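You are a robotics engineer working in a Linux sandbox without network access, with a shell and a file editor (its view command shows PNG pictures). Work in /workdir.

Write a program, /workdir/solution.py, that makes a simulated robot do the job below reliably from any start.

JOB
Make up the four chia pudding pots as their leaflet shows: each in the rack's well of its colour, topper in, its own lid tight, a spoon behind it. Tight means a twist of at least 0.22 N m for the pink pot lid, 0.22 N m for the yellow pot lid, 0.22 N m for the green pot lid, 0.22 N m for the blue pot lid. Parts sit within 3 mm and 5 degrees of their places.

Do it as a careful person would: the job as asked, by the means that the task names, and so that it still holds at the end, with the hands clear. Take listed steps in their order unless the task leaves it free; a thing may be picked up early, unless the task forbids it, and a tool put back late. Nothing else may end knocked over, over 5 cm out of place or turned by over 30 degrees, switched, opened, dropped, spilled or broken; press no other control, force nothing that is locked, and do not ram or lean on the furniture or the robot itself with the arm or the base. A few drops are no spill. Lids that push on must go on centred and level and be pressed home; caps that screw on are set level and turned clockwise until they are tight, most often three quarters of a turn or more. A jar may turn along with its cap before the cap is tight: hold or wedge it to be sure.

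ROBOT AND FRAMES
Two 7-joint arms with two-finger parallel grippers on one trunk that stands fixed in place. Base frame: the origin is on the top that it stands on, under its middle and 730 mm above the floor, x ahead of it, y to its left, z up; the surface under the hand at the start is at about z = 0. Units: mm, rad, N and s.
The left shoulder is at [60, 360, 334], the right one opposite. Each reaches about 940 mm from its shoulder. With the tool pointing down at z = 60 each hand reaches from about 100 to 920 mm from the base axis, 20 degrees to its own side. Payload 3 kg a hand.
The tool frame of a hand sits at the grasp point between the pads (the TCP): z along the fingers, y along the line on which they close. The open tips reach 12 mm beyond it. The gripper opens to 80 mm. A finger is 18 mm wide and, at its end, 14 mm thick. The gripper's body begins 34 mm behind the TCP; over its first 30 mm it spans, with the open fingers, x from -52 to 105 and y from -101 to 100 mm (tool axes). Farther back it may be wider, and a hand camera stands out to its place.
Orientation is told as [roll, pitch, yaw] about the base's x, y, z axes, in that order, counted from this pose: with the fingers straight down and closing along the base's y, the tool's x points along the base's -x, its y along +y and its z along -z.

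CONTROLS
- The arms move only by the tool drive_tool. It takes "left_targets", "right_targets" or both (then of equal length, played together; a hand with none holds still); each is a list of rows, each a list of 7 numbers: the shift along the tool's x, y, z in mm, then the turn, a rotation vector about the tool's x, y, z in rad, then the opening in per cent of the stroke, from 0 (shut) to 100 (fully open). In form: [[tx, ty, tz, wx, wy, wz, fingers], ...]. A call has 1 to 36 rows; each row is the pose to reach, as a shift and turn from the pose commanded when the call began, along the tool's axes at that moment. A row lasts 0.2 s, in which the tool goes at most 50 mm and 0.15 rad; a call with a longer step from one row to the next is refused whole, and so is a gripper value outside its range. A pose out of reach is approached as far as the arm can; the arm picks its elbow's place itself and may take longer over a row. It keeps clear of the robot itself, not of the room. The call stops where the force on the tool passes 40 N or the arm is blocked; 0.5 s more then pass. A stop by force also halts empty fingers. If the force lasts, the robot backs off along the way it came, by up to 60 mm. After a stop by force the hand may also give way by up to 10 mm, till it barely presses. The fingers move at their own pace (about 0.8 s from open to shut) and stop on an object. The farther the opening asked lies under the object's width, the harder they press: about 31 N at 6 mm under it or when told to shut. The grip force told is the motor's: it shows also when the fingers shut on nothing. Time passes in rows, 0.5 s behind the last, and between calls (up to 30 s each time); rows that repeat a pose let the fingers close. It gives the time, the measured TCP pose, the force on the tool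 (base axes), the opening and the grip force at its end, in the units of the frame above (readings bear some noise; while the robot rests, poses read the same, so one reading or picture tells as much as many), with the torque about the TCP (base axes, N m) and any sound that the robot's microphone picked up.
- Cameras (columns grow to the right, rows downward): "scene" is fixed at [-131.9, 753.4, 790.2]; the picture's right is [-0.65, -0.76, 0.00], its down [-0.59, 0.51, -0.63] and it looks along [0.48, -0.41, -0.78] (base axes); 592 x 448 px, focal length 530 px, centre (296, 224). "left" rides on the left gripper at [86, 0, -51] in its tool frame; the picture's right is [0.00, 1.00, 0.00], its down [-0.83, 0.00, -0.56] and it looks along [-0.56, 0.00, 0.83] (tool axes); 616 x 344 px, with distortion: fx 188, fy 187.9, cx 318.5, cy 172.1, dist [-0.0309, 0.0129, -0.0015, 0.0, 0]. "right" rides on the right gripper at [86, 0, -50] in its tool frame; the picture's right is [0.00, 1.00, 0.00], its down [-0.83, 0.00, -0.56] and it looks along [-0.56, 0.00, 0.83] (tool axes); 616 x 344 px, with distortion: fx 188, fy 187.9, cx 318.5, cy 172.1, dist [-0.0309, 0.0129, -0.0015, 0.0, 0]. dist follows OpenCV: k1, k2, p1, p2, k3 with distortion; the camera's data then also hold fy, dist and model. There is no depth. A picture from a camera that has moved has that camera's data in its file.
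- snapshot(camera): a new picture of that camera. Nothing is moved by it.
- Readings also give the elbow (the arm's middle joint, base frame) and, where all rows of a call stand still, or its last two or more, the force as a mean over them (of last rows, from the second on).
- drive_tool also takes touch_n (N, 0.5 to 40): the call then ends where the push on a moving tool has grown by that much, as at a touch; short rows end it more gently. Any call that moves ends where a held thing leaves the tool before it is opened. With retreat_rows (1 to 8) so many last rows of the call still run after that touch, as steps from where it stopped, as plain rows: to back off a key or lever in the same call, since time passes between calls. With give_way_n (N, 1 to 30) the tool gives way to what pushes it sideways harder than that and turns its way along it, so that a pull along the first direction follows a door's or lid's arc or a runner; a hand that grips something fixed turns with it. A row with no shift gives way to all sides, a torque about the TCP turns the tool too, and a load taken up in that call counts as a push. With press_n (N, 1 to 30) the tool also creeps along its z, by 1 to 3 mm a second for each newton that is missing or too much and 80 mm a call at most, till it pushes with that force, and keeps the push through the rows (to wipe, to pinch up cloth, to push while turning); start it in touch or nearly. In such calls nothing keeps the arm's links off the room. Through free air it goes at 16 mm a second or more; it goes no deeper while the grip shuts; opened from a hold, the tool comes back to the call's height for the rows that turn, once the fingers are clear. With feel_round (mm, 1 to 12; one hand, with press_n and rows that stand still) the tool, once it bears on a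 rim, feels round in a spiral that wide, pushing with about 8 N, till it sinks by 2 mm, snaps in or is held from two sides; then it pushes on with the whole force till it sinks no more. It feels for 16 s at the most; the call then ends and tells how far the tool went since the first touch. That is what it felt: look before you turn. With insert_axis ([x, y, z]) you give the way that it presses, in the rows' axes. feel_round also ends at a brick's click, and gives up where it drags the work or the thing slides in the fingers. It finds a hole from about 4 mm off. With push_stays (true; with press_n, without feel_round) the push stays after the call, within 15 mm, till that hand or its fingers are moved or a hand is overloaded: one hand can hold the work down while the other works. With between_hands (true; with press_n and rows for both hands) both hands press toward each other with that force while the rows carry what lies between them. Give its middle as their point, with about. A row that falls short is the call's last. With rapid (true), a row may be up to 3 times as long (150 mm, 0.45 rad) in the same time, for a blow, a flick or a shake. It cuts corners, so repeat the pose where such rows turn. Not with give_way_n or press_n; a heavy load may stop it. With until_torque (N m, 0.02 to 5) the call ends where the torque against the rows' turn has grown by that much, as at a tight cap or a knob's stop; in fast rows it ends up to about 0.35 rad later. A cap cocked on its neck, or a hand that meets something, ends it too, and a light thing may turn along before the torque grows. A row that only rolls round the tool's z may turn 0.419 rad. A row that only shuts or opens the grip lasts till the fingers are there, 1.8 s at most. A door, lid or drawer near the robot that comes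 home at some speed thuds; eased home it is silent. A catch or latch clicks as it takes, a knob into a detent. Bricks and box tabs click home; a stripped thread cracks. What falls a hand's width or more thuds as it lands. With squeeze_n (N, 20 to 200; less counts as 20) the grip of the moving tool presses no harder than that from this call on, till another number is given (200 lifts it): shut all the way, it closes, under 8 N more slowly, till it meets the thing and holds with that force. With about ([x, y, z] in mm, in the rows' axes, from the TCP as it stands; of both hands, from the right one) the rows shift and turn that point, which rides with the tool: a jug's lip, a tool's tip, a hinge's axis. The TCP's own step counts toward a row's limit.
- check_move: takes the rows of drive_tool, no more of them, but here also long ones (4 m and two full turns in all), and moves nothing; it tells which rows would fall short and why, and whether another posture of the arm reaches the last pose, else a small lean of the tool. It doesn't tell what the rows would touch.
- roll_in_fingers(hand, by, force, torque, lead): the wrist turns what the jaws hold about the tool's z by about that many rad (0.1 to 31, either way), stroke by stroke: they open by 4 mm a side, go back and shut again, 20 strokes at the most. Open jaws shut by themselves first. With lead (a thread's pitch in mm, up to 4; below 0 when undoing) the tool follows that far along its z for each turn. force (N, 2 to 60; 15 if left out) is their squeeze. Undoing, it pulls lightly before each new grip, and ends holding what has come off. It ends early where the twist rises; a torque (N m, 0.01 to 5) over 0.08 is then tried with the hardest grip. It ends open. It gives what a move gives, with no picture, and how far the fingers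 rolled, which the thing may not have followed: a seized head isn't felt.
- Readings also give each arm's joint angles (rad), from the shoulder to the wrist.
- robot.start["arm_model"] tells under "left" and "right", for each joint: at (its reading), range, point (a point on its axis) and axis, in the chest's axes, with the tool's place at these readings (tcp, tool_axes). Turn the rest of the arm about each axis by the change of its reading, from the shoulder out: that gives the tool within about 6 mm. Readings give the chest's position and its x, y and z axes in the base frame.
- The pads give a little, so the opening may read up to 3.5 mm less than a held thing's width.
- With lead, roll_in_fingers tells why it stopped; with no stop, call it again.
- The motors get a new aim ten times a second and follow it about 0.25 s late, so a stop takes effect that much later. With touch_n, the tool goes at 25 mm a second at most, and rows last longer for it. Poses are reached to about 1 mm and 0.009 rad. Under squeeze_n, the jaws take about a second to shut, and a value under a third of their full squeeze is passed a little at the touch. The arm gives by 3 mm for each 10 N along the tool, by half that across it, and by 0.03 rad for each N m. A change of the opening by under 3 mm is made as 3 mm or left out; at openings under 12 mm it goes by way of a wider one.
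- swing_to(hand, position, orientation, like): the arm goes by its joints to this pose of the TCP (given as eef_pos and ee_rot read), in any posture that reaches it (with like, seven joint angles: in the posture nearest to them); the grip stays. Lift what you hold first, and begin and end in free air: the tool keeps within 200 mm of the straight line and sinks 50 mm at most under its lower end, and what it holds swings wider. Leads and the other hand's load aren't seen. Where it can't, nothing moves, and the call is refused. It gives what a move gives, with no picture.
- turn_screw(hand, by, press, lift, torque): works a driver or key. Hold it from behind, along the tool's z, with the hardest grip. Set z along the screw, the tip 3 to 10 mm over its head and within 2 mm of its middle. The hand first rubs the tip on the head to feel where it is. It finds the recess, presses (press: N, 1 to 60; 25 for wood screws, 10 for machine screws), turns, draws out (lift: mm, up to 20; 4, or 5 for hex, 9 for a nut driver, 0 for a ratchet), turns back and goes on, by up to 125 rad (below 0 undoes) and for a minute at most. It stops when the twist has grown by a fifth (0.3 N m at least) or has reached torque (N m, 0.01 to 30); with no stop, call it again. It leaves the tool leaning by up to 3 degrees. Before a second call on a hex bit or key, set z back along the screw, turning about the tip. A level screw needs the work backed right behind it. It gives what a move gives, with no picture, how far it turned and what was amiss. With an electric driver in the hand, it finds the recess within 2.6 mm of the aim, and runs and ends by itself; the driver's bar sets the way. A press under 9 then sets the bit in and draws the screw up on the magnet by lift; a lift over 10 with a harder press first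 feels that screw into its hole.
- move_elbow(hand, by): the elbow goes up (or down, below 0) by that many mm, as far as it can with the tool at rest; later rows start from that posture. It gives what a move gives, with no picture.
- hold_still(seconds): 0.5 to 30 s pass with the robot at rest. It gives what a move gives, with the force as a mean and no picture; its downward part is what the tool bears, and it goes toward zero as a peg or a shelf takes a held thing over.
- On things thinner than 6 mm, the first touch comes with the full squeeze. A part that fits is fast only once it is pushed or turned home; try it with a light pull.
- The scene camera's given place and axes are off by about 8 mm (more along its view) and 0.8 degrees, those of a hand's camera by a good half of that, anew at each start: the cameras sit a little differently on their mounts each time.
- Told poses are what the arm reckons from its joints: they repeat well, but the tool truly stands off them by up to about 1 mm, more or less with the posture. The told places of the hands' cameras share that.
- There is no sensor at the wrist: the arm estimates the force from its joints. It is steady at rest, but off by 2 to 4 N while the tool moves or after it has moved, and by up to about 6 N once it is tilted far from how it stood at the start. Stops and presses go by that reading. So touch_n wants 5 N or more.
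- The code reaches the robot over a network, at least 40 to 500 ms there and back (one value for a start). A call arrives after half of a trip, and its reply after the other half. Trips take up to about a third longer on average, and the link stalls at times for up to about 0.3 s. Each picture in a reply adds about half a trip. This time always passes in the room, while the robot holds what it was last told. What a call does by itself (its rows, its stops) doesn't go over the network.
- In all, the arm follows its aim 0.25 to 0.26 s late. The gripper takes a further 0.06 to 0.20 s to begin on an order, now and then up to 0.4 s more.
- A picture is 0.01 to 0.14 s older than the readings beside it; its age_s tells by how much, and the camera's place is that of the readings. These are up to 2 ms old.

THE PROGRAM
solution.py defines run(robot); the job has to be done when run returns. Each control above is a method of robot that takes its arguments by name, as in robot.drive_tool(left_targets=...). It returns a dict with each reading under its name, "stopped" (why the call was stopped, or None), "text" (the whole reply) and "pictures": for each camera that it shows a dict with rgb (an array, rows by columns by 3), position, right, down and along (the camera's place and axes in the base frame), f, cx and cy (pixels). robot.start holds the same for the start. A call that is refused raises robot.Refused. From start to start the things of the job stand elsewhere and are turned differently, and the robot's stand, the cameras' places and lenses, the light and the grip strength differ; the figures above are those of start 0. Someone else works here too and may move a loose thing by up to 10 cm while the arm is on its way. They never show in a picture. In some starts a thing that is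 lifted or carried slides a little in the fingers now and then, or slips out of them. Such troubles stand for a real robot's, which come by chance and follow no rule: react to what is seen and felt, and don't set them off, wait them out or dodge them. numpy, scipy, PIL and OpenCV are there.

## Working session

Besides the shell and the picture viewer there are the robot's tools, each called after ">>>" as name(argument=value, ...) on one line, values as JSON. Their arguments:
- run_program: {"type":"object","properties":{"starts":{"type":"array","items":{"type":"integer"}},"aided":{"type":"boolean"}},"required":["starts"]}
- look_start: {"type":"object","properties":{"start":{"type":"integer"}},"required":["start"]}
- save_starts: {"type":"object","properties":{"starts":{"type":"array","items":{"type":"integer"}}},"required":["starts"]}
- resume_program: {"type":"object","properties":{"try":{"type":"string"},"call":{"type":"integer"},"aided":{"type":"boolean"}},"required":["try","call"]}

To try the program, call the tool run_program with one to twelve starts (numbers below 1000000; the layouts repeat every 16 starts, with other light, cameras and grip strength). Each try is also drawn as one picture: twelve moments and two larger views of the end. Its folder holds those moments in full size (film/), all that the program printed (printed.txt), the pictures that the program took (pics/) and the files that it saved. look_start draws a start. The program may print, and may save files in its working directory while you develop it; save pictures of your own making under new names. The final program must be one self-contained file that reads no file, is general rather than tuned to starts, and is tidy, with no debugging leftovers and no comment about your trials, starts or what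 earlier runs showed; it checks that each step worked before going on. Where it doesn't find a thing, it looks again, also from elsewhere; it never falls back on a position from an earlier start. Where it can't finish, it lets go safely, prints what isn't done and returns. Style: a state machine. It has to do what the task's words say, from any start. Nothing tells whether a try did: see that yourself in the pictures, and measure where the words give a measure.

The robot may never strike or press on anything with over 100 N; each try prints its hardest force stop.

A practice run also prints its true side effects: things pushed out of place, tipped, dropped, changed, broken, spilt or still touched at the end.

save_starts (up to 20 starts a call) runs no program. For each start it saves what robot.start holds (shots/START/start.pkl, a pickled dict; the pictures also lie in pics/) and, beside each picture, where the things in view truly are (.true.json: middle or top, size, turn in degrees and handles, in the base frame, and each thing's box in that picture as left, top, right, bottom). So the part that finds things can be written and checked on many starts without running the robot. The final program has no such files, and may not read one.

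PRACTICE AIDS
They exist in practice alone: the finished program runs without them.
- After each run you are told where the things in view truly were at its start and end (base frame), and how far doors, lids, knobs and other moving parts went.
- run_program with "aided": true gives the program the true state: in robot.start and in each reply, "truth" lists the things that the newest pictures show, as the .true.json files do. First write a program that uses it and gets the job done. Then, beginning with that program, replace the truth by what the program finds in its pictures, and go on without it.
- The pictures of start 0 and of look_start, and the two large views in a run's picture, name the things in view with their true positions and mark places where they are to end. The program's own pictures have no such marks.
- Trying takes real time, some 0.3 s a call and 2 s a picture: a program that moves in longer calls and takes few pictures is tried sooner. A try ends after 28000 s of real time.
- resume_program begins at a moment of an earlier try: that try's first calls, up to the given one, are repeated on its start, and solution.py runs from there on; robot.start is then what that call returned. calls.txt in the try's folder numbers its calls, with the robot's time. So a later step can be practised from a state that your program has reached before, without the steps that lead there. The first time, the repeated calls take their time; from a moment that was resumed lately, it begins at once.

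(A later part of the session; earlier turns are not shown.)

View /workdir/v/a.png

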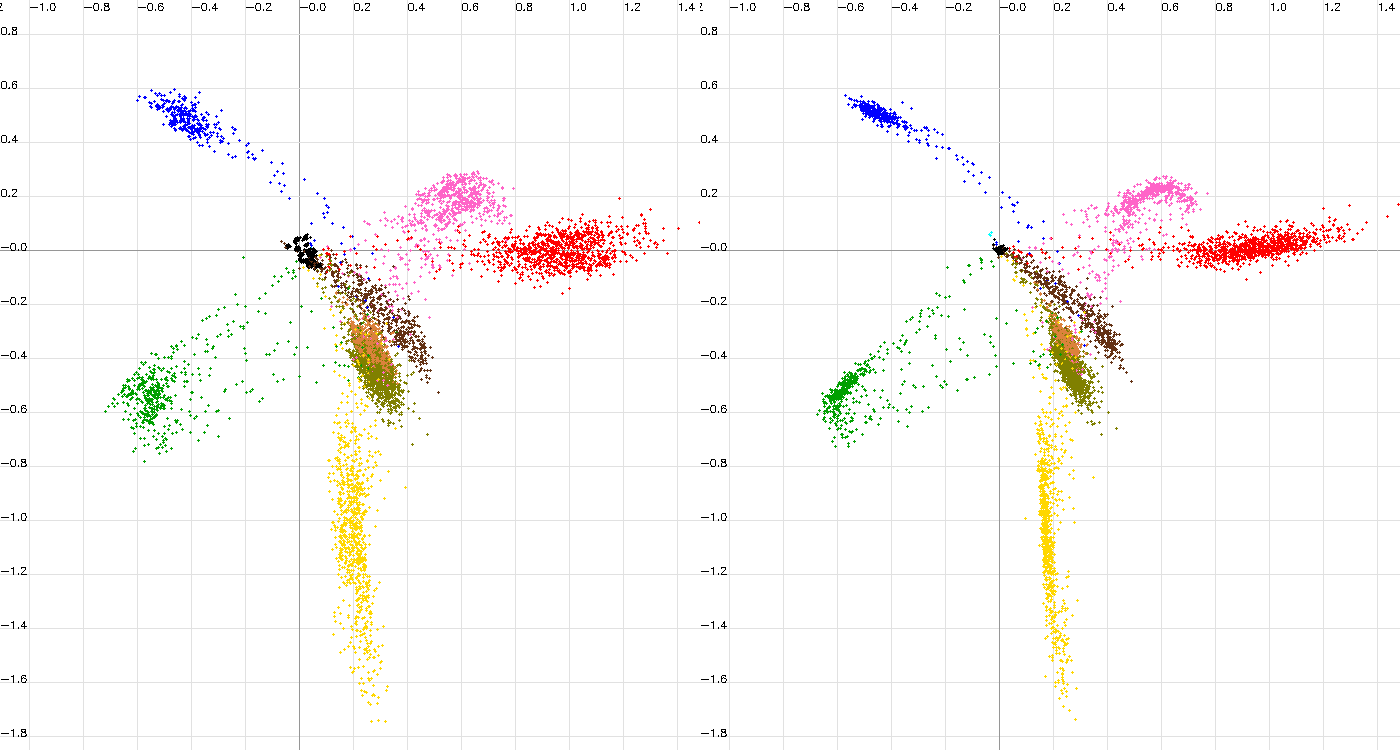

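```bash
cd /workdir; ls; ls src dev exp runs; cat build.sh; cat src/a_geom.py src/b_arm.py
```

```text
build.sh
dev
exp
mont.py
pics
pm.py
runs
sh.sh
shots
solution.py
src
start0
v
dev:
base.py
col.py
data.py
kin.py
t_rack.py
vz.py

exp:
e1.py
e2.py
e3.py
e4.py
util.py

runs:
002_start5
003_start0
004_start0
005_start0
006_start0
007_start0
008_start0
009_start0
010_start0
011_start0
012_start0
013_start0
014_start0
015_start0
016_start1001
016_start1018
016_start1035
016_start1052
016_start1069
016_start1086
016_start1103
016_start1111

src:
a_geom.py
b_arm.py
c_sight.py
d_shapes.py
#!/bin/bash
# build.sh [experiment files]
cd /workdir; cat src/*.py "$@" > solution.py; python3 -c "import ast;ast.parse(open('/workdir/solution.py').read())"
"""Make up four chia pudding pots: pots into the rack, toppers in, lids tight, spoons behind.

Units are mm, rad and N, in the robot's base frame. A hand's orientation is given as a yaw about
the vertical and a lean about its closing axis (above 0 the fingers point to the camera's side).
"""
import math
from dataclasses import dataclass, field

import cv2
import numpy as np
from scipy import ndimage
from scipy.optimize import least_squares
from scipy.spatial.transform import Rotation

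rad = math.radians
UP = np.array([0.0, 0.0, 1.0])
FINGERS_DOWN = np.diag([-1.0, 1.0, -1.0])


class Trouble(Exception):
    """A step did not work; the text says how."""


# ---------------------------------------------------------------------------------------------
# Geometry
# ---------------------------------------------------------------------------------------------

def vec(*values):
    return np.array(values, float)


def at_height(point, z):
    return vec(point[0], point[1], z)


def norm(v):
    return float(np.linalg.norm(v))


def unit(v):
    return v / max(norm(v), 1e-9)


def wrap(angle):
    return (angle + math.pi) % math.tau - math.pi


def heading(angle):
    return vec(math.cos(angle), math.sin(angle), 0.0)


def rot_z(a):
    c, s = math.cos(a), math.sin(a)
    return np.array([[c, -s, 0], [s, c, 0], [0, 0, 1]])


def rot_y(a):
    c, s = math.cos(a), math.sin(a)
    return np.array([[c, 0, s], [0, 1, 0], [-s, 0, c]])


def rot_vec(w):
    return Rotation.from_rotvec(w).as_matrix()


def turn_between(a, b):
    """The rotation vector, in the axes of a, that turns orientation a into b."""
    return Rotation.from_matrix(a.T @ b).as_rotvec()


def attitude(yaw, lean=0.0):
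    return rot_z(yaw) @ rot_y(lean) @ FINGERS_DOWN


def yaw_and_lean(axes):
    yaw = math.atan2(-axes[0, 1], axes[1, 1])
    return yaw, math.atan2(-axes[:, 2] @ heading(yaw), -axes[2, 2])


# ---------------------------------------------------------------------------------------------
# Arms
# ---------------------------------------------------------------------------------------------

UPPER_ARM, FOREARM, FOREARM_BEND = 326.6, 392.8, 0.2116
WRIST_TO_TCP, WRIST_OFFSET = 207.0, 88.0
WRIST_NEAREST, WRIST_FARTHEST = 209.0, 705.0
ROLL_RANGE = (-3.45, 1.9)
ROW_SHIFT, ROW_TURN, ROWS_PER_CALL = 40.0, 0.13, 36
FULL_OPENING = 80.0


class Arm:
    """One arm: its last readings, what it can reach, and its moves."""

    def __init__(self, robot, side):
        self.robot, self.side = robot, side
        self.readings = robot.start
        self.shoulder = vec(*robot.start["chest position"]) + robot.start["arm_model"][side]["point"][0]
        self.outward = 1 if side == "left" else -1
        self.opening = self.width

    def read(self, name):
        return np.array(self.readings[f"{self.side}_{name}"], float)

    @property
    def place(self):
        return self.read("eef_pos")

    @property
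    def axes(self):
        return Rotation.from_euler("xyz", self.read("ee_rot")).as_matrix() @ FINGERS_DOWN

    @property
    def width(self):
        return float(self.read("grip_width"))

    @property
    def force(self):
        return self.read("ft_force")

    def bearing(self, point):
        return math.atan2(point[1] - self.shoulder[1], point[0] - self.shoulder[0])

    def radius(self, point):
        return norm(point[:2] - self.shoulder[:2])

    def swivel(self, point, yaw):
        """The yaw relative to the arm's bearing, on the turn that the last joint can make."""
        middle = self.outward * sum(ROLL_RANGE) / 2
        return middle + wrap(yaw - self.bearing(point) - middle)

    def margin(self, point, axes):
        """How far inside the reach a pose lies with the elbow up, in mm; below 0 it is outside."""
        along = axes[:, 2]
        flange = point - WRIST_TO_TCP * along - self.shoulder
        forearm = ahead = unit(at_height(flange, 0))
        for _ in range(4):
            offset = unit(forearm - (forearm @ along) * along)
            offset *= math.copysign(1, offset @ np.cross(along, np.cross(UP, ahead)))
            wrist = flange - WRIST_OFFSET * offset
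            span = norm(wrist)
            cosine = (FOREARM ** 2 + span ** 2 - UPPER_ARM ** 2) / (2 * FOREARM * span)
            dip = math.acos(np.clip(cosine, -1, 1)) - FOREARM_BEND - math.asin(wrist[2] / span)
            forearm = math.cos(dip) * unit(at_height(wrist, 0)) - math.sin(dip) * UP
        roll = self.outward * math.atan2(-offset @ axes[:, 1], -offset @ axes[:, 0])
        middle, half = sum(ROLL_RANGE) / 2, (ROLL_RANGE[1] - ROLL_RANGE[0]) / 2
        bend = math.atan2(forearm @ offset, forearm @ along)
        return min(span - WRIST_NEAREST, WRIST_FARTHEST - span,
                   100 * (half - abs(wrap(roll - middle))), 100 * (bend + 0.4), 100 * (2.95 - bend))

    def send(self, rows, **options):
        percent = float(np.clip(100 * self.opening / FULL_OPENING, 0, 100))
        targets = [[*map(float, row), percent] for row in rows]
        self.readings = self.robot.drive_tool(**{f"{self.side}_targets": targets}, **options)
        return self.readings["stopped"]

    def follow(self, poses, **options):
        """Go through (point, axes) poses. Gives the reason if the arm was stopped on the way."""
        calls = math.ceil(len(poses) / (ROWS_PER_CALL - 1))
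        for part in np.array_split(np.arange(len(poses)), calls):
            place, axes = self.place, self.axes
            first = poses[part[0]]
            way = self.straight((place, axes), first)[:-1] + [poses[k] for k in part]
            rows = [(*axes.T @ (p - place), *turn_between(axes, a)) for p, a in way[:ROWS_PER_CALL]]
            stopped = self.send(rows, **options)
            if stopped:
                return stopped
        return None

    @staticmethod
    def straight(start, end, shift=ROW_SHIFT, turn=ROW_TURN):
        (p0, a0), (p1, a1) = start, end
        w = turn_between(a0, a1)
        n = max(1, math.ceil(norm(p1 - p0) / shift), math.ceil(norm(w) / turn))
        return [(p0 + (p1 - p0) * k / n, a0 @ rot_vec(w * k / n)) for k in range(1, n + 1)]

    def line(self, point, axes=None, shift=ROW_SHIFT, **options):
        end = (point, self.axes if axes is None else axes)
        return self.follow(self.straight((self.place, self.axes), end, shift), **options)

    def set_opening(self, opening):
        self.opening = opening
        self.send([[0] * 6] * 2)

    def arc(self, point, yaw, lean, height):
        """Poses that lead up to a height, round the shoulder, and down to a point."""
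        place, axes = self.place, self.axes
        yaw0, lean0 = yaw_and_lean(axes)
        roll = self.outward * self.read("joint angles")[6]
        swivel0 = roll + wrap(yaw0 - self.bearing(place) - roll)
        start = vec(self.bearing(place), self.radius(place), max(height, place[2]), swivel0, lean0)
        end = vec(self.bearing(point), self.radius(point), max(height, point[2]), self.swivel(point, yaw), lean)
        corners = [(place, axes)]
        for s in np.linspace(0, 1, 41):
            bearing, radius, z, swivel, tilt = start + s * (end - start)
            turned = attitude(bearing + swivel, tilt)
            corners.append((at_height(self.shoulder + radius * heading(bearing), z), turned))
        corners.append((point, attitude(yaw, lean)))
        poses = self.straight(corners[0], corners[1])
        for corner, following in zip(corners[2:-1], corners[3:]):
            last = poses[-1]
            if following is corners[-1] or len(self.straight(last, following)) > 1:
                poses += self.straight(last, corner)
        return poses + self.straight(poses[-1], corners[-1])

    def travel(self, point, yaw, lean=0.0, height=200.0):
        stopped = self.follow(self.arc(point, yaw, lean, height))
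        if stopped:
            raise Trouble(f"the {self.side} arm was stopped on its way: {stopped}")


# A finger in two parts, as corners (outward from the pad's face, along the tool's z).
FINGER_PARTS = (((0, 13), (15, 13), (0, -10), (15, -10)), ((3, -8), (16, -6), (28, -21), (28, -37), (12, -37)))
```

```bash
cd /workdir; cat src/c_sight.py src/d_shapes.py; cat dev/data.py dev/t_rack.py; cat exp/util.py
```

```text
# ---------------------------------------------------------------------------------------------
# Pictures
# ---------------------------------------------------------------------------------------------

# Hue ranges (degrees) and least strengths of the colours, in the plane of log(R/G) and log(B/G).
HUES = {"pink": (11, 50, 0.22), "yellow": (-100, -71, 0.55), "green": (-170, -110, 0.25),
        "blue": (105, 160, 0.25), "red": (-14, 11, 0.45), "brown": (-70, -30, 0.17)}


def ramp(value, middle, width):
    return np.clip((value - middle) / width + 0.5, 0, 1)


def look_up(image, pixels):
    """The image's values at pixels (an array of any shape, by 2), interpolated."""
    flat = pixels.reshape(-1, 2).astype(np.float32)
    padded = np.zeros((len(flat) // 512 + 1, 512, 2), np.float32)
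    padded.reshape(-1, 2)[:len(flat)] = flat
    values = cv2.remap(image, padded, None, cv2.INTER_LINEAR, borderMode=cv2.BORDER_REPLICATE)
    return values.reshape(-1, *image.shape[2:])[:len(flat)].reshape(pixels.shape[:-1] + image.shape[2:])


def told_pose(data):
    return vec(*data["position"]), np.array([data["right"], data["down"], data["along"]], float).T


class Camera:
    """A hand's camera: its told seat on the tool, the error of that seat, and its colour cast."""

    def __init__(self, arm):
        self.arm = arm
        place, axes = told_pose(arm.robot.start["pictures"][arm.side])
        self.seat = arm.axes.T @ (place - arm.place), arm.axes.T @ axes
        self.error = np.zeros(6)
        self.cast = np.zeros(2)

    def snap(self):
        data = self.arm.robot.snapshot(camera=self.arm.side)["pictures"][self.arm.side]
        return Picture(self, data, self.arm.width)


class Picture:
    def __init__(self, camera, data, opening):
        self.camera, self.opening = camera, opening
        self.told_place, self.told_axes = told_pose(data)
        self.tool_axes = self.told_axes @ camera.seat[1].T
        self.tool_place = self.told_place - self.tool_axes @ camera.seat[0]
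        self.focal = vec(data["f"], data.get("fy", data["f"]))
        self.centre = vec(data["cx"], data["cy"])
        self.distortion = vec(*data.get("dist", np.zeros(5)))
        self.rgb = cv2.GaussianBlur(np.asarray(data["rgb"], np.float32), (0, 0), 0.6)
        self.shades = {}
        self.clear = self.not_the_hand()

    @property
    def eye(self):
        return self.told_place + self.told_axes @ self.camera.error[:3]

    def project(self, points, error=None):
        """Pixels of points; those behind the camera or far to its side land outside the picture."""
        error = self.camera.error if error is None else error
        local = (points - self.told_place - self.told_axes @ error[:3]) @ (self.told_axes @ rot_vec(error[3:]))
        depth = np.maximum(local[..., 2], np.hypot(local[..., 0], local[..., 1]) / 2.6 + 1e-6)
        x, y = local[..., 0] / depth, local[..., 1] / depth
        k1, k2, p1, p2, k3 = self.distortion
        r2 = x * x + y * y
        gain = 1 + r2 * (k1 + r2 * (k2 + r2 * k3))
        return self.centre + self.focal * np.stack([x * gain + 2 * p1 * x * y + p2 * (r2 + 2 * x * x),
                                                    y * gain + p1 * (r2 + 2 * y * y) + 2 * p2 * x * y], -1)

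    def not_the_hand(self):
        clear = np.zeros(self.rgb.shape[:2], np.float32)
        clear[3:-24, 3:-3] = 1
        for side in (-1, 1):
            for joint in FINGER_PARTS:
                corners = np.array([(x, side * (self.opening / 2 + y), z) for x in (-12, 12) for y, z in joint])
                pixels = self.project(self.tool_place + corners @ self.tool_axes.T)
                hull = cv2.convexHull(pixels.round().astype(np.int32))
                cv2.fillConvexPoly(clear, hull, 0)
                cv2.polylines(clear, [hull], True, 0, 5 if self.camera.error.any() else 25)
        return clear

    def chroma(self):
        if "chroma" not in self.shades:
            logs = np.log(self.rgb + 4)
            self.shades["chroma"] = logs[..., [0, 2]] - logs[..., [1]] - self.camera.cast.astype(np.float32)
        return self.shades["chroma"]

    def shade(self, name):
        """A map, from 0 to 1, of how well each pixel shows a colour."""
        if name not in self.shades:
            red, blue = np.moveaxis(self.chroma(), -1, 0)
            strength = np.hypot(red, blue)
            if name == "grey":
                shade = 1 - ramp(strength, 0.2, 0.2)
            else:
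                low, high, least = HUES[name]
                hue = np.degrees(np.arctan2(blue, red))
                shade = ramp(hue, low, 6) * ramp(-hue, -high, 6) * ramp(strength, least, 0.12)
            self.shades[name] = shade.astype(np.float32)
        return self.shades[name]

    def edges_near(self, pixels, normals, cue, reach):
        """Along each normal, the way to the edge at which the cue ends, and whether there is one."""
        step, side = 0.5, 4
        ways = np.arange(-reach - step * side, reach + step * (side + 0.5), step)
        probes = pixels[:, None] + normals[:, None] * ways[None, :, None]
        colours = look_up(self.rgb, probes)
        inner, here, outer = slice(None, -2 * side), slice(side, -side), slice(2 * side, None)
        if cue == "white":
            level = colours.min(-1)
            slope = np.maximum(-np.gradient(level, step, axis=1), 0)[:, here]
            gate = ramp(slope / (level.max(1, keepdims=True) + 10), 0.04, 0.04)
            gate *= look_up(self.shade("grey"), probes)[:, 2:-2 * side + 2] * 0.7 + 0.3
        else:
            slope = np.linalg.norm(np.gradient(colours, step, axis=1), axis=-1)[:, here]
            shade = look_up(self.shade(cue), probes)
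            gate = np.maximum(shade[:, inner] - shade[:, outer], 0)
        peaks = np.zeros_like(slope)
        peaks[:, 1:-1] = (slope[:, 1:-1] >= slope[:, :-2]) & (slope[:, 1:-1] > slope[:, 2:])
        merit = peaks * gate * np.sqrt(slope) * (1 - 0.5 * (ways[here] / reach) ** 2)
        rows, best = np.arange(len(pixels)), np.clip(merit.argmax(1), 1, merit.shape[1] - 2)
        before, top, after = slope[rows, best - 1], slope[rows, best], slope[rows, best + 1]
        fine = np.clip((after - before) / (2 * (2 * top - before - after) + 1e-6), -0.5, 0.5)
        return ways[here][best] + step * fine, (merit[rows, best] > 0) & (gate[rows, best] > 0.25)


# ---------------------------------------------------------------------------------------------
# Fitting shapes to pictures
# ---------------------------------------------------------------------------------------------

@dataclass
class Edge:
    """Points of an outline, the way it runs, the side on which its cue is seen, and that cue."""
    points: np.ndarray
    along: np.ndarray
    inward: np.ndarray
    cue: str

    def where(self, keep):
        return Edge(self.points[keep], self.along[keep], self.inward[keep], self.cue)


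@dataclass
class Fit:
    place: np.ndarray
    axes: np.ndarray
    support: float
    count: int
    camera_error: np.ndarray

    @property
    def yaw(self):
        return math.atan2(self.axes[1, 0], self.axes[0, 0])

    @property
    def tilt(self):
        return math.acos(np.clip(self.axes[2, 2], -1, 1))


def trace(outline, picture, place, axes, error, reach):
    """Find a shape's outline near where it is expected: points, pixels found, normals, number sought."""
    points, found, normals, sought = [np.zeros((0, 3))], [np.zeros((0, 2))], [np.zeros((0, 2))], 0
    for edge in outline(axes.T @ (picture.eye - place)):
        pixels, ahead, inside = (picture.project(place + (edge.points + shift) @ axes.T, error)
                                 for shift in (0, 0.2 * edge.along, 0.2 * edge.inward))
        normal = (ahead - pixels)[:, ::-1] * (1, -1)
        normal /= np.linalg.norm(normal, axis=1, keepdims=True) + 1e-9
        normal *= np.where((normal * (inside - pixels)).sum(1, keepdims=True) > 0, -1, 1)
        seen = look_up(picture.clear, pixels) > 0.5
        if seen.any():
            way, good = picture.edges_near(pixels[seen], normal[seen], edge.cue, reach)
            points.append(edge.points[seen][good])
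            found.append((pixels[seen] + way[:, None] * normal[seen])[good])
            normals.append(normal[seen][good])
            sought += seen.sum()
    return np.vstack(points), np.vstack(found), np.vstack(normals), sought


def fit_shape(outline, pictures, place, axes, spread, reaches=(6, 4, 2.5, 2), calibrate=False):
    """Fit a shape's pose, and on request the camera's error, to the edges in some pictures.

    spread tells how far the shape may be from the guess: x, y, z, then its turns about these.
    """
    sigmas = np.concatenate([spread, vec(6, 6, 6, 0.012, 0.012, 0.012) * calibrate])
    free = np.flatnonzero(sigmas)

    def state(values, picture):
        change = values * sigmas
        return place + change[:3], rot_vec(change[3:6]) @ axes, picture.camera.error + change[6:]

    def misses(values):
        parts = []
        for picture, (points, found, normals, _) in zip(pictures, traces):
            at, turned, error = state(values, picture)
            parts.append(((picture.project(at + points @ turned.T, error) - found) * normals).sum(1))
        return np.concatenate(parts)

    values = np.zeros(12)
    for reach in reaches:
        traces = [trace(outline, picture, *state(values, picture), reach) for picture in pictures]
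        for scale in (reach / 3, reach / 4, reach / 5):
            miss = misses(values)
            slopes = np.array([(misses(values + 1e-3 * np.eye(12)[k]) - miss) / 1e-3 for k in free])
            weighted = slopes / (1 + (miss / scale) ** 2)
            values[free] -= np.linalg.solve(weighted @ slopes.T + np.eye(len(free)), weighted @ miss + values[free])
    close = int((np.abs(misses(values)) < 0.8).sum())
    at, turned, error = state(values, pictures[-1])
    return Fit(at, turned, close / max(sum(t[3] for t in traces), 1), close, error)


# ---------------------------------------------------------------------------------------------
# The things of the job. A shape's origin is the middle of its foot.
# ---------------------------------------------------------------------------------------------

COLOURS = ("pink", "yellow", "green", "blue")
TOPPING = {"pink": "red", "yellow": "brown", "green": "red", "blue": "brown"}

RACK_DEPTH, RACK_LENGTH, DECK_TOP, RAIL_TOP, RAIL_FRONT = 102.0, 340.0, 22.0, 40.0, 31.0
WELL_X, WELL_PITCH, WELL_RADIUS, WELL_FLOOR = -15.0, 86.0, 28.5, 6.0
HOLE_X, HOLE_RADIUS = 41.0, 4.3
POT_RADIUS, POT_HEIGHT, BAND_FOOT, BAND_TOP = 27.0, 78.0, 30.0, 50.0
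TOPPER_RADIUS, TOPPER_WALL, TOPPER_HEIGHT = 25.5, 1.5, 26.0
LID_RADIUS, LID_HEIGHT, LID_TOP_RADIUS, LID_WINDOW = 29.3, 28.0, 29.0, 22.0


def well_at(colour):
    return vec(WELL_X, WELL_PITCH * (1.5 - COLOURS.index(colour)), WELL_FLOOR)


def hole_at(colour):
    return vec(HOLE_X, well_at(colour)[1], RAIL_TOP)


def spokes(count):
    angles = (np.arange(count) + 0.5) * math.tau / count
    return np.stack([np.cos(angles), np.sin(angles), np.zeros(count)], -1)


def circle(centre, radius, inward, cue, count=72):
    """A level circle whose cue lies 'inside', 'outside', 'above' or 'below' it."""
    out = spokes(count)
    sides = {"inside": -out, "outside": out, "above": out * 0 + UP, "below": out * 0 - UP}
    return Edge(centre + radius * out, np.cross(UP, out), sides[inward], cue)


def segment(start, end, inward, cue, spacing=3.0):
    count = max(2, int(norm(end - start) / spacing))
    points = start + np.linspace(0.06, 0.94, count)[:, None] * (end - start)
    return Edge(points, np.tile(unit(end - start), (count, 1)), np.tile(inward, (count, 1)), cue)


def facing(edge, eye):
    """For a circle about the z axis: the cosine at which the wall under each point faces the eye."""
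    sight = (eye - edge.points)[:, :2]
    out = edge.points[:, :2] / np.linalg.norm(edge.points[:, :2], axis=1, keepdims=True)
    return (sight * out).sum(1) / np.linalg.norm(sight, axis=1)


def flanks(radius, foot, top, eye, cue):
    """The two lines that bound an upright cylinder, as the eye sees it."""
    away = norm(eye[:2])
    if away < radius + 0.25 * abs(eye[2] - top):
        return []
    outs = [heading(math.atan2(eye[1], eye[0]) + side * math.acos(radius / away)) for side in (-1, 1)]
    return [segment(radius * out + foot * UP, radius * out + top * UP, -out, cue, 1.5) for out in outs]


def pot_outline(colour):
    def outline(eye):
        arcs = [circle(BAND_FOOT * UP, POT_RADIUS, "above", colour), circle(BAND_TOP * UP, POT_RADIUS, "below", colour)]
        return [arc.where(facing(arc, eye) > 0.25) for arc in arcs] + flanks(POT_RADIUS, BAND_FOOT, BAND_TOP, eye, colour)
    return outline


def topper_outline(eye):
    return [circle(TOPPER_HEIGHT * UP, TOPPER_RADIUS - TOPPER_WALL, "outside", "white"),
            circle(TOPPER_HEIGHT * UP, TOPPER_RADIUS, "inside", "white")]


def lid_outline(colour):
    def outline(eye):
        foot = circle(0 * UP, LID_RADIUS, "above", colour)
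        top = circle(LID_HEIGHT * UP, LID_TOP_RADIUS, "inside", colour)
        return [foot.where(facing(foot, eye) > 0.15), top.where(facing(top, eye) < -0.1),
                circle(LID_HEIGHT * UP, LID_WINDOW, "outside", colour, 48),
                *flanks(LID_RADIUS, 0, LID_HEIGHT - 2, eye, colour)]
    return outline


def block_outline(front, back, half_length, top, eye, cue, sides="fblr"):
    """A block's outline against the table: the foot of each side in view, else its top edge."""
    edges = []
    walls = {"f": (vec(front, -half_length, 0), vec(front, half_length, 0), vec(-1, 0, 0)),
             "b": (vec(back, -half_length, 0), vec(back, half_length, 0), vec(1, 0, 0)),
             "l": (vec(front, half_length, 0), vec(back, half_length, 0), vec(0, 1, 0)),
             "r": (vec(front, -half_length, 0), vec(back, -half_length, 0), vec(0, -1, 0))}
    for start, end, out in (walls[side] for side in sides):
        beyond = (eye - start) @ out / max(eye[2], 1)
        if beyond > 0.25:
            edges.append(segment(start, end, UP, cue, 5))
        elif beyond < -0.02:
            edges.append(segment(start + top * UP, end + top * UP, -out, cue, 5))
    return edges


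def rack_outline(empty_wells):
    def outline(eye):
        edges = block_outline(-RACK_DEPTH / 2, RAIL_FRONT, RACK_LENGTH / 2, DECK_TOP, eye, "white", "flr")
        edges += block_outline(RAIL_FRONT, RACK_DEPTH / 2, RACK_LENGTH / 2, RAIL_TOP, eye, "white", "blr")
        edges += [circle(hole_at(colour), HOLE_RADIUS, "outside", "white", 16) for colour in COLOURS]
        for colour in empty_wells:
            middle = well_at(colour)
            for z, other in ((DECK_TOP, WELL_FLOOR), (WELL_FLOOR, DECK_TOP)):
                ring = circle(at_height(middle, z), WELL_RADIUS, "inside", colour, 48)
                passing = ring.points + (eye - ring.points) * (other - z) / (eye[2] - z)
                edges.append(ring.where(np.linalg.norm((passing - middle)[:, :2], axis=1) < WELL_RADIUS - 1.5))
        return edges
    return outline

import sys,glob,pickle,importlib,types,os
import numpy as np, cv2
src=''.join(open(f).read() for f in sorted(glob.glob('/workdir/src/*.py')))
exec(compile(src,'sol','exec'))
class FakeCam:
    def __init__(s,rec):
        place,axes=told_pose(rec['pic']); s.seat=rec['axes'].T@(place-rec['place']),rec['axes'].T@axes
        s.error=np.zeros(6); s.cast=np.zeros(2)
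def load(d):
    S=pickle.load(open(d+'/saved.pkl','rb')); cams={}; P=[]
    for r in S:
        c=cams.setdefault(r['side'],FakeCam(r)); p=Picture(c,r['pic'],r['width']); p.tag=r['tag']; p.side=r['side']; p.truth=r['truth']; p.raw=r['pic']['rgb']; P.append(p)
    return cams,P
def alltruth(P):
    T={}
    for p in P:
        for t in p.truth: T[(t['name'],)+tuple(int(round(v/8)) for v in t['centre'][:2])]=t
    out=[]
    for t in T.values():
        if not any(o['name']==t['name'] and np.hypot(*(np.array(o['centre'])-t['centre'])[:2])<8 for o in out): out.append(t)
    return out
def draw(p,outline,f,box=None,z=3,reach=2):
    pts,found,nrm,n=trace(outline,p,f.place,f.axes,p.camera.error,reach)
    E=np.vstack([p.project(f.place+e.points@f.axes.T) for e in outline(f.axes.T@(p.eye-f.place))])
    if box is None:
        c=(E.min(0)+E.max(0))/2; h=(E.max(0)-E.min(0)).max()/2+8; box=(c[0]-h,c[1]-h,2*h,2*h); z=z/(2*h)
    M=np.array([[z,0,-box[0]*z],[0,z,-box[1]*z]])
    im=cv2.warpAffine(p.raw[...,::-1].copy(),M,(int(round(box[2]*z)),int(round(box[3]*z))),flags=cv2.INTER_CUBIC)
    im=(255*(im/255.)**.75).astype(np.uint8)
    for A,col in ((E,(0,0,255)),(found,(0,255,255))):
        for q in A: cv2.circle(im,tuple(int(v) for v in np.clip((M@[*q,1])*16,-1e5,1e5)),16,col,-1,cv2.LINE_AA,4)
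    return im[::-1,::-1].copy()
def grid(ims,cols,out='/workdir/v/a.png'):
    ims=list(ims)
    while len(ims)%cols: ims.append(np.zeros_like(ims[0]))
    cv2.imwrite(out,np.vstack([np.hstack(ims[i:i+cols]) for i in range(0,len(ims),cols)]))
exec(open('/workdir/dev/data.py').read())
import time
ims=[]
for d in sorted(glob.glob('runs/016_*')):
    cams,P=load(d); T=alltruth(P); rk=[t for t in T if 'rack' in t['name']][0]
    for side in cams:
        ps=[p for p in P if p.side==side]; t0=time.time()
        f=fit_shape(rack_outline(COLOURS),ps,at_height(rk['centre'],0),rot_z(rad(rk['yaw']+90)),vec(8,8,0,0,0,.03),(10,8,6,4,3,2,2),True)
        cams[side].error=f.camera_error
        s=''
        for p in ps:
            g=fit_shape(rack_outline(COLOURS),[p],f.place,f.axes,vec(3,3,3,0,0,.02),(3,2)); s+=' %s'%np.round(g.place-f.place,1)
        print(d[-4:],side[0],np.round(f.place-at_height(rk['centre'],0),1),round(math.degrees(f.yaw),2),'sup %.2f'%f.support,np.round(f.camera_error[:3],1),np.round(np.degrees(f.camera_error[3:]),2),'%.1fs'%(time.time()-t0),s)
        if len(ims)<4: ims+=[draw(ps[3],rack_outline(COLOURS),f,(150,0,320,320),3),draw(ps[4],rack_outline(COLOURS),f,(150,0,320,320),3)]
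grid(ims,2)

import pickle, time
SAVED=[]
def snap(arm,tag=''):
    r=arm.robot.snapshot(camera=arm.side); p=r['pictures'][arm.side]
    SAVED.append(dict(tag=tag,side=arm.side,pic=p,place=arm.place,axes=arm.axes,width=arm.width,truth=r.get('truth')))
    return r
def dump():
    pickle.dump(SAVED,open('saved.pkl','wb'))
def say(a,tag='',to=None):
    r=a.readings; y,l=yaw_and_lean(a.axes)
    print(tag,a.side[0],'t',round(r['clock'],1),'at',a.place,'' if to is None else 'err %s'%np.round(a.place-to,1),'y/l',round(math.degrees(y),1),round(math.degrees(l),1),'F',a.force,'M',a.read('moment'),'w',a.width,'stop',str(r['stopped'])[:60],'m',round(a.margin(a.place,a.axes)),'q',np.round(a.read('joint angles'),2))
def truth(arm,pat):
    r=arm.robot.snapshot(camera=arm.side)
    return [t for t in r['truth'] if pat in t['name']]
```

```bash
cd /workdir; sed -i 's/M=np.array(\[\[z,0,-box\[0\]\*z\],\[0,z,-box\[1\]\*z\]\])/M=np.array([[z,0,-box[0]*z],[0,z,-box[1]*z]],float)/' dev/data.py; python3 dev/t_rack.py
```

```text
1001 r [0.8 0.1 0. ] 0.04 sup 0.84 [ 0.5 -2.  -8.3] [-0.43 -0.11  0.26] 0.9s  [-0.  -0.4  0.3] [-0.1  0.6 -0.8] [ 0.3  0.  -0.6] [0.1 0.  0.4] [-0.2 -0.2 -0.3]
1001 l [-0.8 -0.3  0. ] 0.01 sup 0.81 [ 4.3 -3.4 -2.7] [-0.26 -0.04 -0.18] 0.9s  [ 0.  -0.9 -0.2] [-0.2 -0.2  1.3] [-0.4  0.4 -0.8] [ 0.6 -0.3 -0.7] [-0.2  0.4  0.6]
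1018 r [-0.7  1.7  0. ] 0.14 sup 0.78 [ 2.2 -1.4 -6.1] [-0.32 -0.29  0.16] 0.9s  [0.  0.1 0. ] [ 0.   0.5 -0.3] [ 0.4 -0.1 -0.8] [ 0.  -0.2  0.5] [-0.4  0.2 -0.6]
1018 l [ 1.4 -0.5  0. ] 0.02 sup 0.81 [ 3.6 -5.4  4. ] [-0.78 -0.24 -0.52] 0.9s  [-0.  -0.9 -0.7] [-0.2 -0.7  1.3] [-0.2  0.1 -0.3] [ 0.5  0.1 -0.5] [-0.2  0.3  1. ]
1035 r [ 1.7 -1.   0. ] -0.04 sup 0.85 [-0.8  3.1 -9. ] [-0.11  0.17 -0.02] 0.9s  [0.  0.1 0.4] [ 0.1 -0.3  0.5] [ 0.3 -0.1 -0.6] [-0.1 -0.   0.3] [-0.1  0.1 -0.4]
1035 l [-0.2  0.2  0. ] -0.02 sup 0.82 [ 0.9 -6.3  4. ] [-0.46 -0.07  0.09] 0.9s  [-0.  -1.3 -1. ] [-0.1 -1.1 -0.9] [-0.6 -0.2 -0.9] [-0.   0.4  0.1] [ 0.5  0.5 -0.9]
1052 r [ 1.5 -0.2  0. ] -0.32 sup 0.78 [ 0.1 -0.1 -1.2] [-0.32 -0.16  0.26] 0.7s  [ 0.  -1.   2.5] [ 0.2 -0.4  2.3] [ 0.4  0.3 -0.8] [-0.1 -0.4  0.6] [-0.4  0.1 -0.6]
1052 l [0.5 0.  0. ] -0.47 sup 0.76 [-3.6 -5.4  4.8] [-0.42 -0.3   0.52] 0.7s  [ 0.1 -0.9 -0.6] [ 0.  -0.5  0.3] [-0.7 -0.3 -1.1] [-0.1  0.6  0.2] [ 0.6  0.9 -0.9]
1069 r [-0.4 -0.8  0. ] -0.46 sup 0.92 [ 3.1  0.1 -0.5] [-0.31  0.14 -0.31] 0.7s  [ 0.   0.6 -0.1] [ 0.1 -0.3 -0.2] [ 0.  -0.  -0.1] [-0.  -0.   0.2] [-0.3  0.2 -0.6]
1069 l [ 1.  -0.1  0. ] -0.38 sup 0.84 [-0.  -1.2  2.4] [-0.47  0.22  0.48] 0.7s  [ 0.1 -1.  -0.4] [-0.3 -0.7  1.6] [-0.5  0.4 -0.8] [ 0.3  0.4 -0.5] [-0.2  0.2  0.7]
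1086 r [-1.3  2.   0. ] 0.06 sup 0.90 [-1.2  1.   3.3] [-0.27  0.26 -0.26] 0.7s  [ 0.1 -0.6  0.6] [-0.1  0.1 -0.1] [ 0.4  0.3 -0.7] [ 0.  -0.1  0.2] [-0.3  0.1 -0.4]
1086 l [-0.5 -0.2  0. ] 0.1 sup 0.86 [-0.9  0.2 -2.1] [-0.11  0.19  0.17] 0.7s  [ 0.  -1.  -0.6] [-0.2 -0.2  0.8] [-0.1  0.1 -0.3] [ 0.1 -0.2 -0.2] [-0.   0.7  0.2]
1103 r [-0.3  2.4  0. ] 0.8 sup 0.83 [-0.8  0.2 -8. ] [0.16 0.7  0.26] 0.7s  [-0.1  0.7 -0.8] [-0.  -0.3  0.5] [ 0.2 -0.2 -0.3] [-0.  -0.   0.3] [-0.1  0.1 -0.4]
1103 l [ 0.2 -0.4  0. ] 0.59 sup 0.76 [-1.1 -3.  10.5] [-0.44 -0.07 -0.14] 0.7s  [-0.3 -2.4 -1.9] [-0.5 -2.  -2.2] [-0.4 -0.3 -0.5] [-0.1  0.7  0.4] [ 0.6  0.6 -1. ]
1111 r [-0.8  0.3  0. ] -0.09 sup 0.84 [ 2.1  3.8 -7.8] [-0.71  0.37  0.26] 0.7s  [-0.3  1.1 -1.1] [ 0.1 -0.4  0.1] [ 0.2 -0.1 -0.4] [-0.  -0.3  0.6] [-0.1  0.1 -0.2]
1111 l [0.6 0.3 0. ] 0.05 sup 0.85 [-1.8 -0.3 -3. ] [-0.65 -0.23  0.13] 0.7s  [-0.6 -2.5 -2.2] [-0.4 -0.8 -1.1] [-0.4  0.1 -0.6] [0.1 0.4 0.3] [ 0.2  0.4 -0.6]
```

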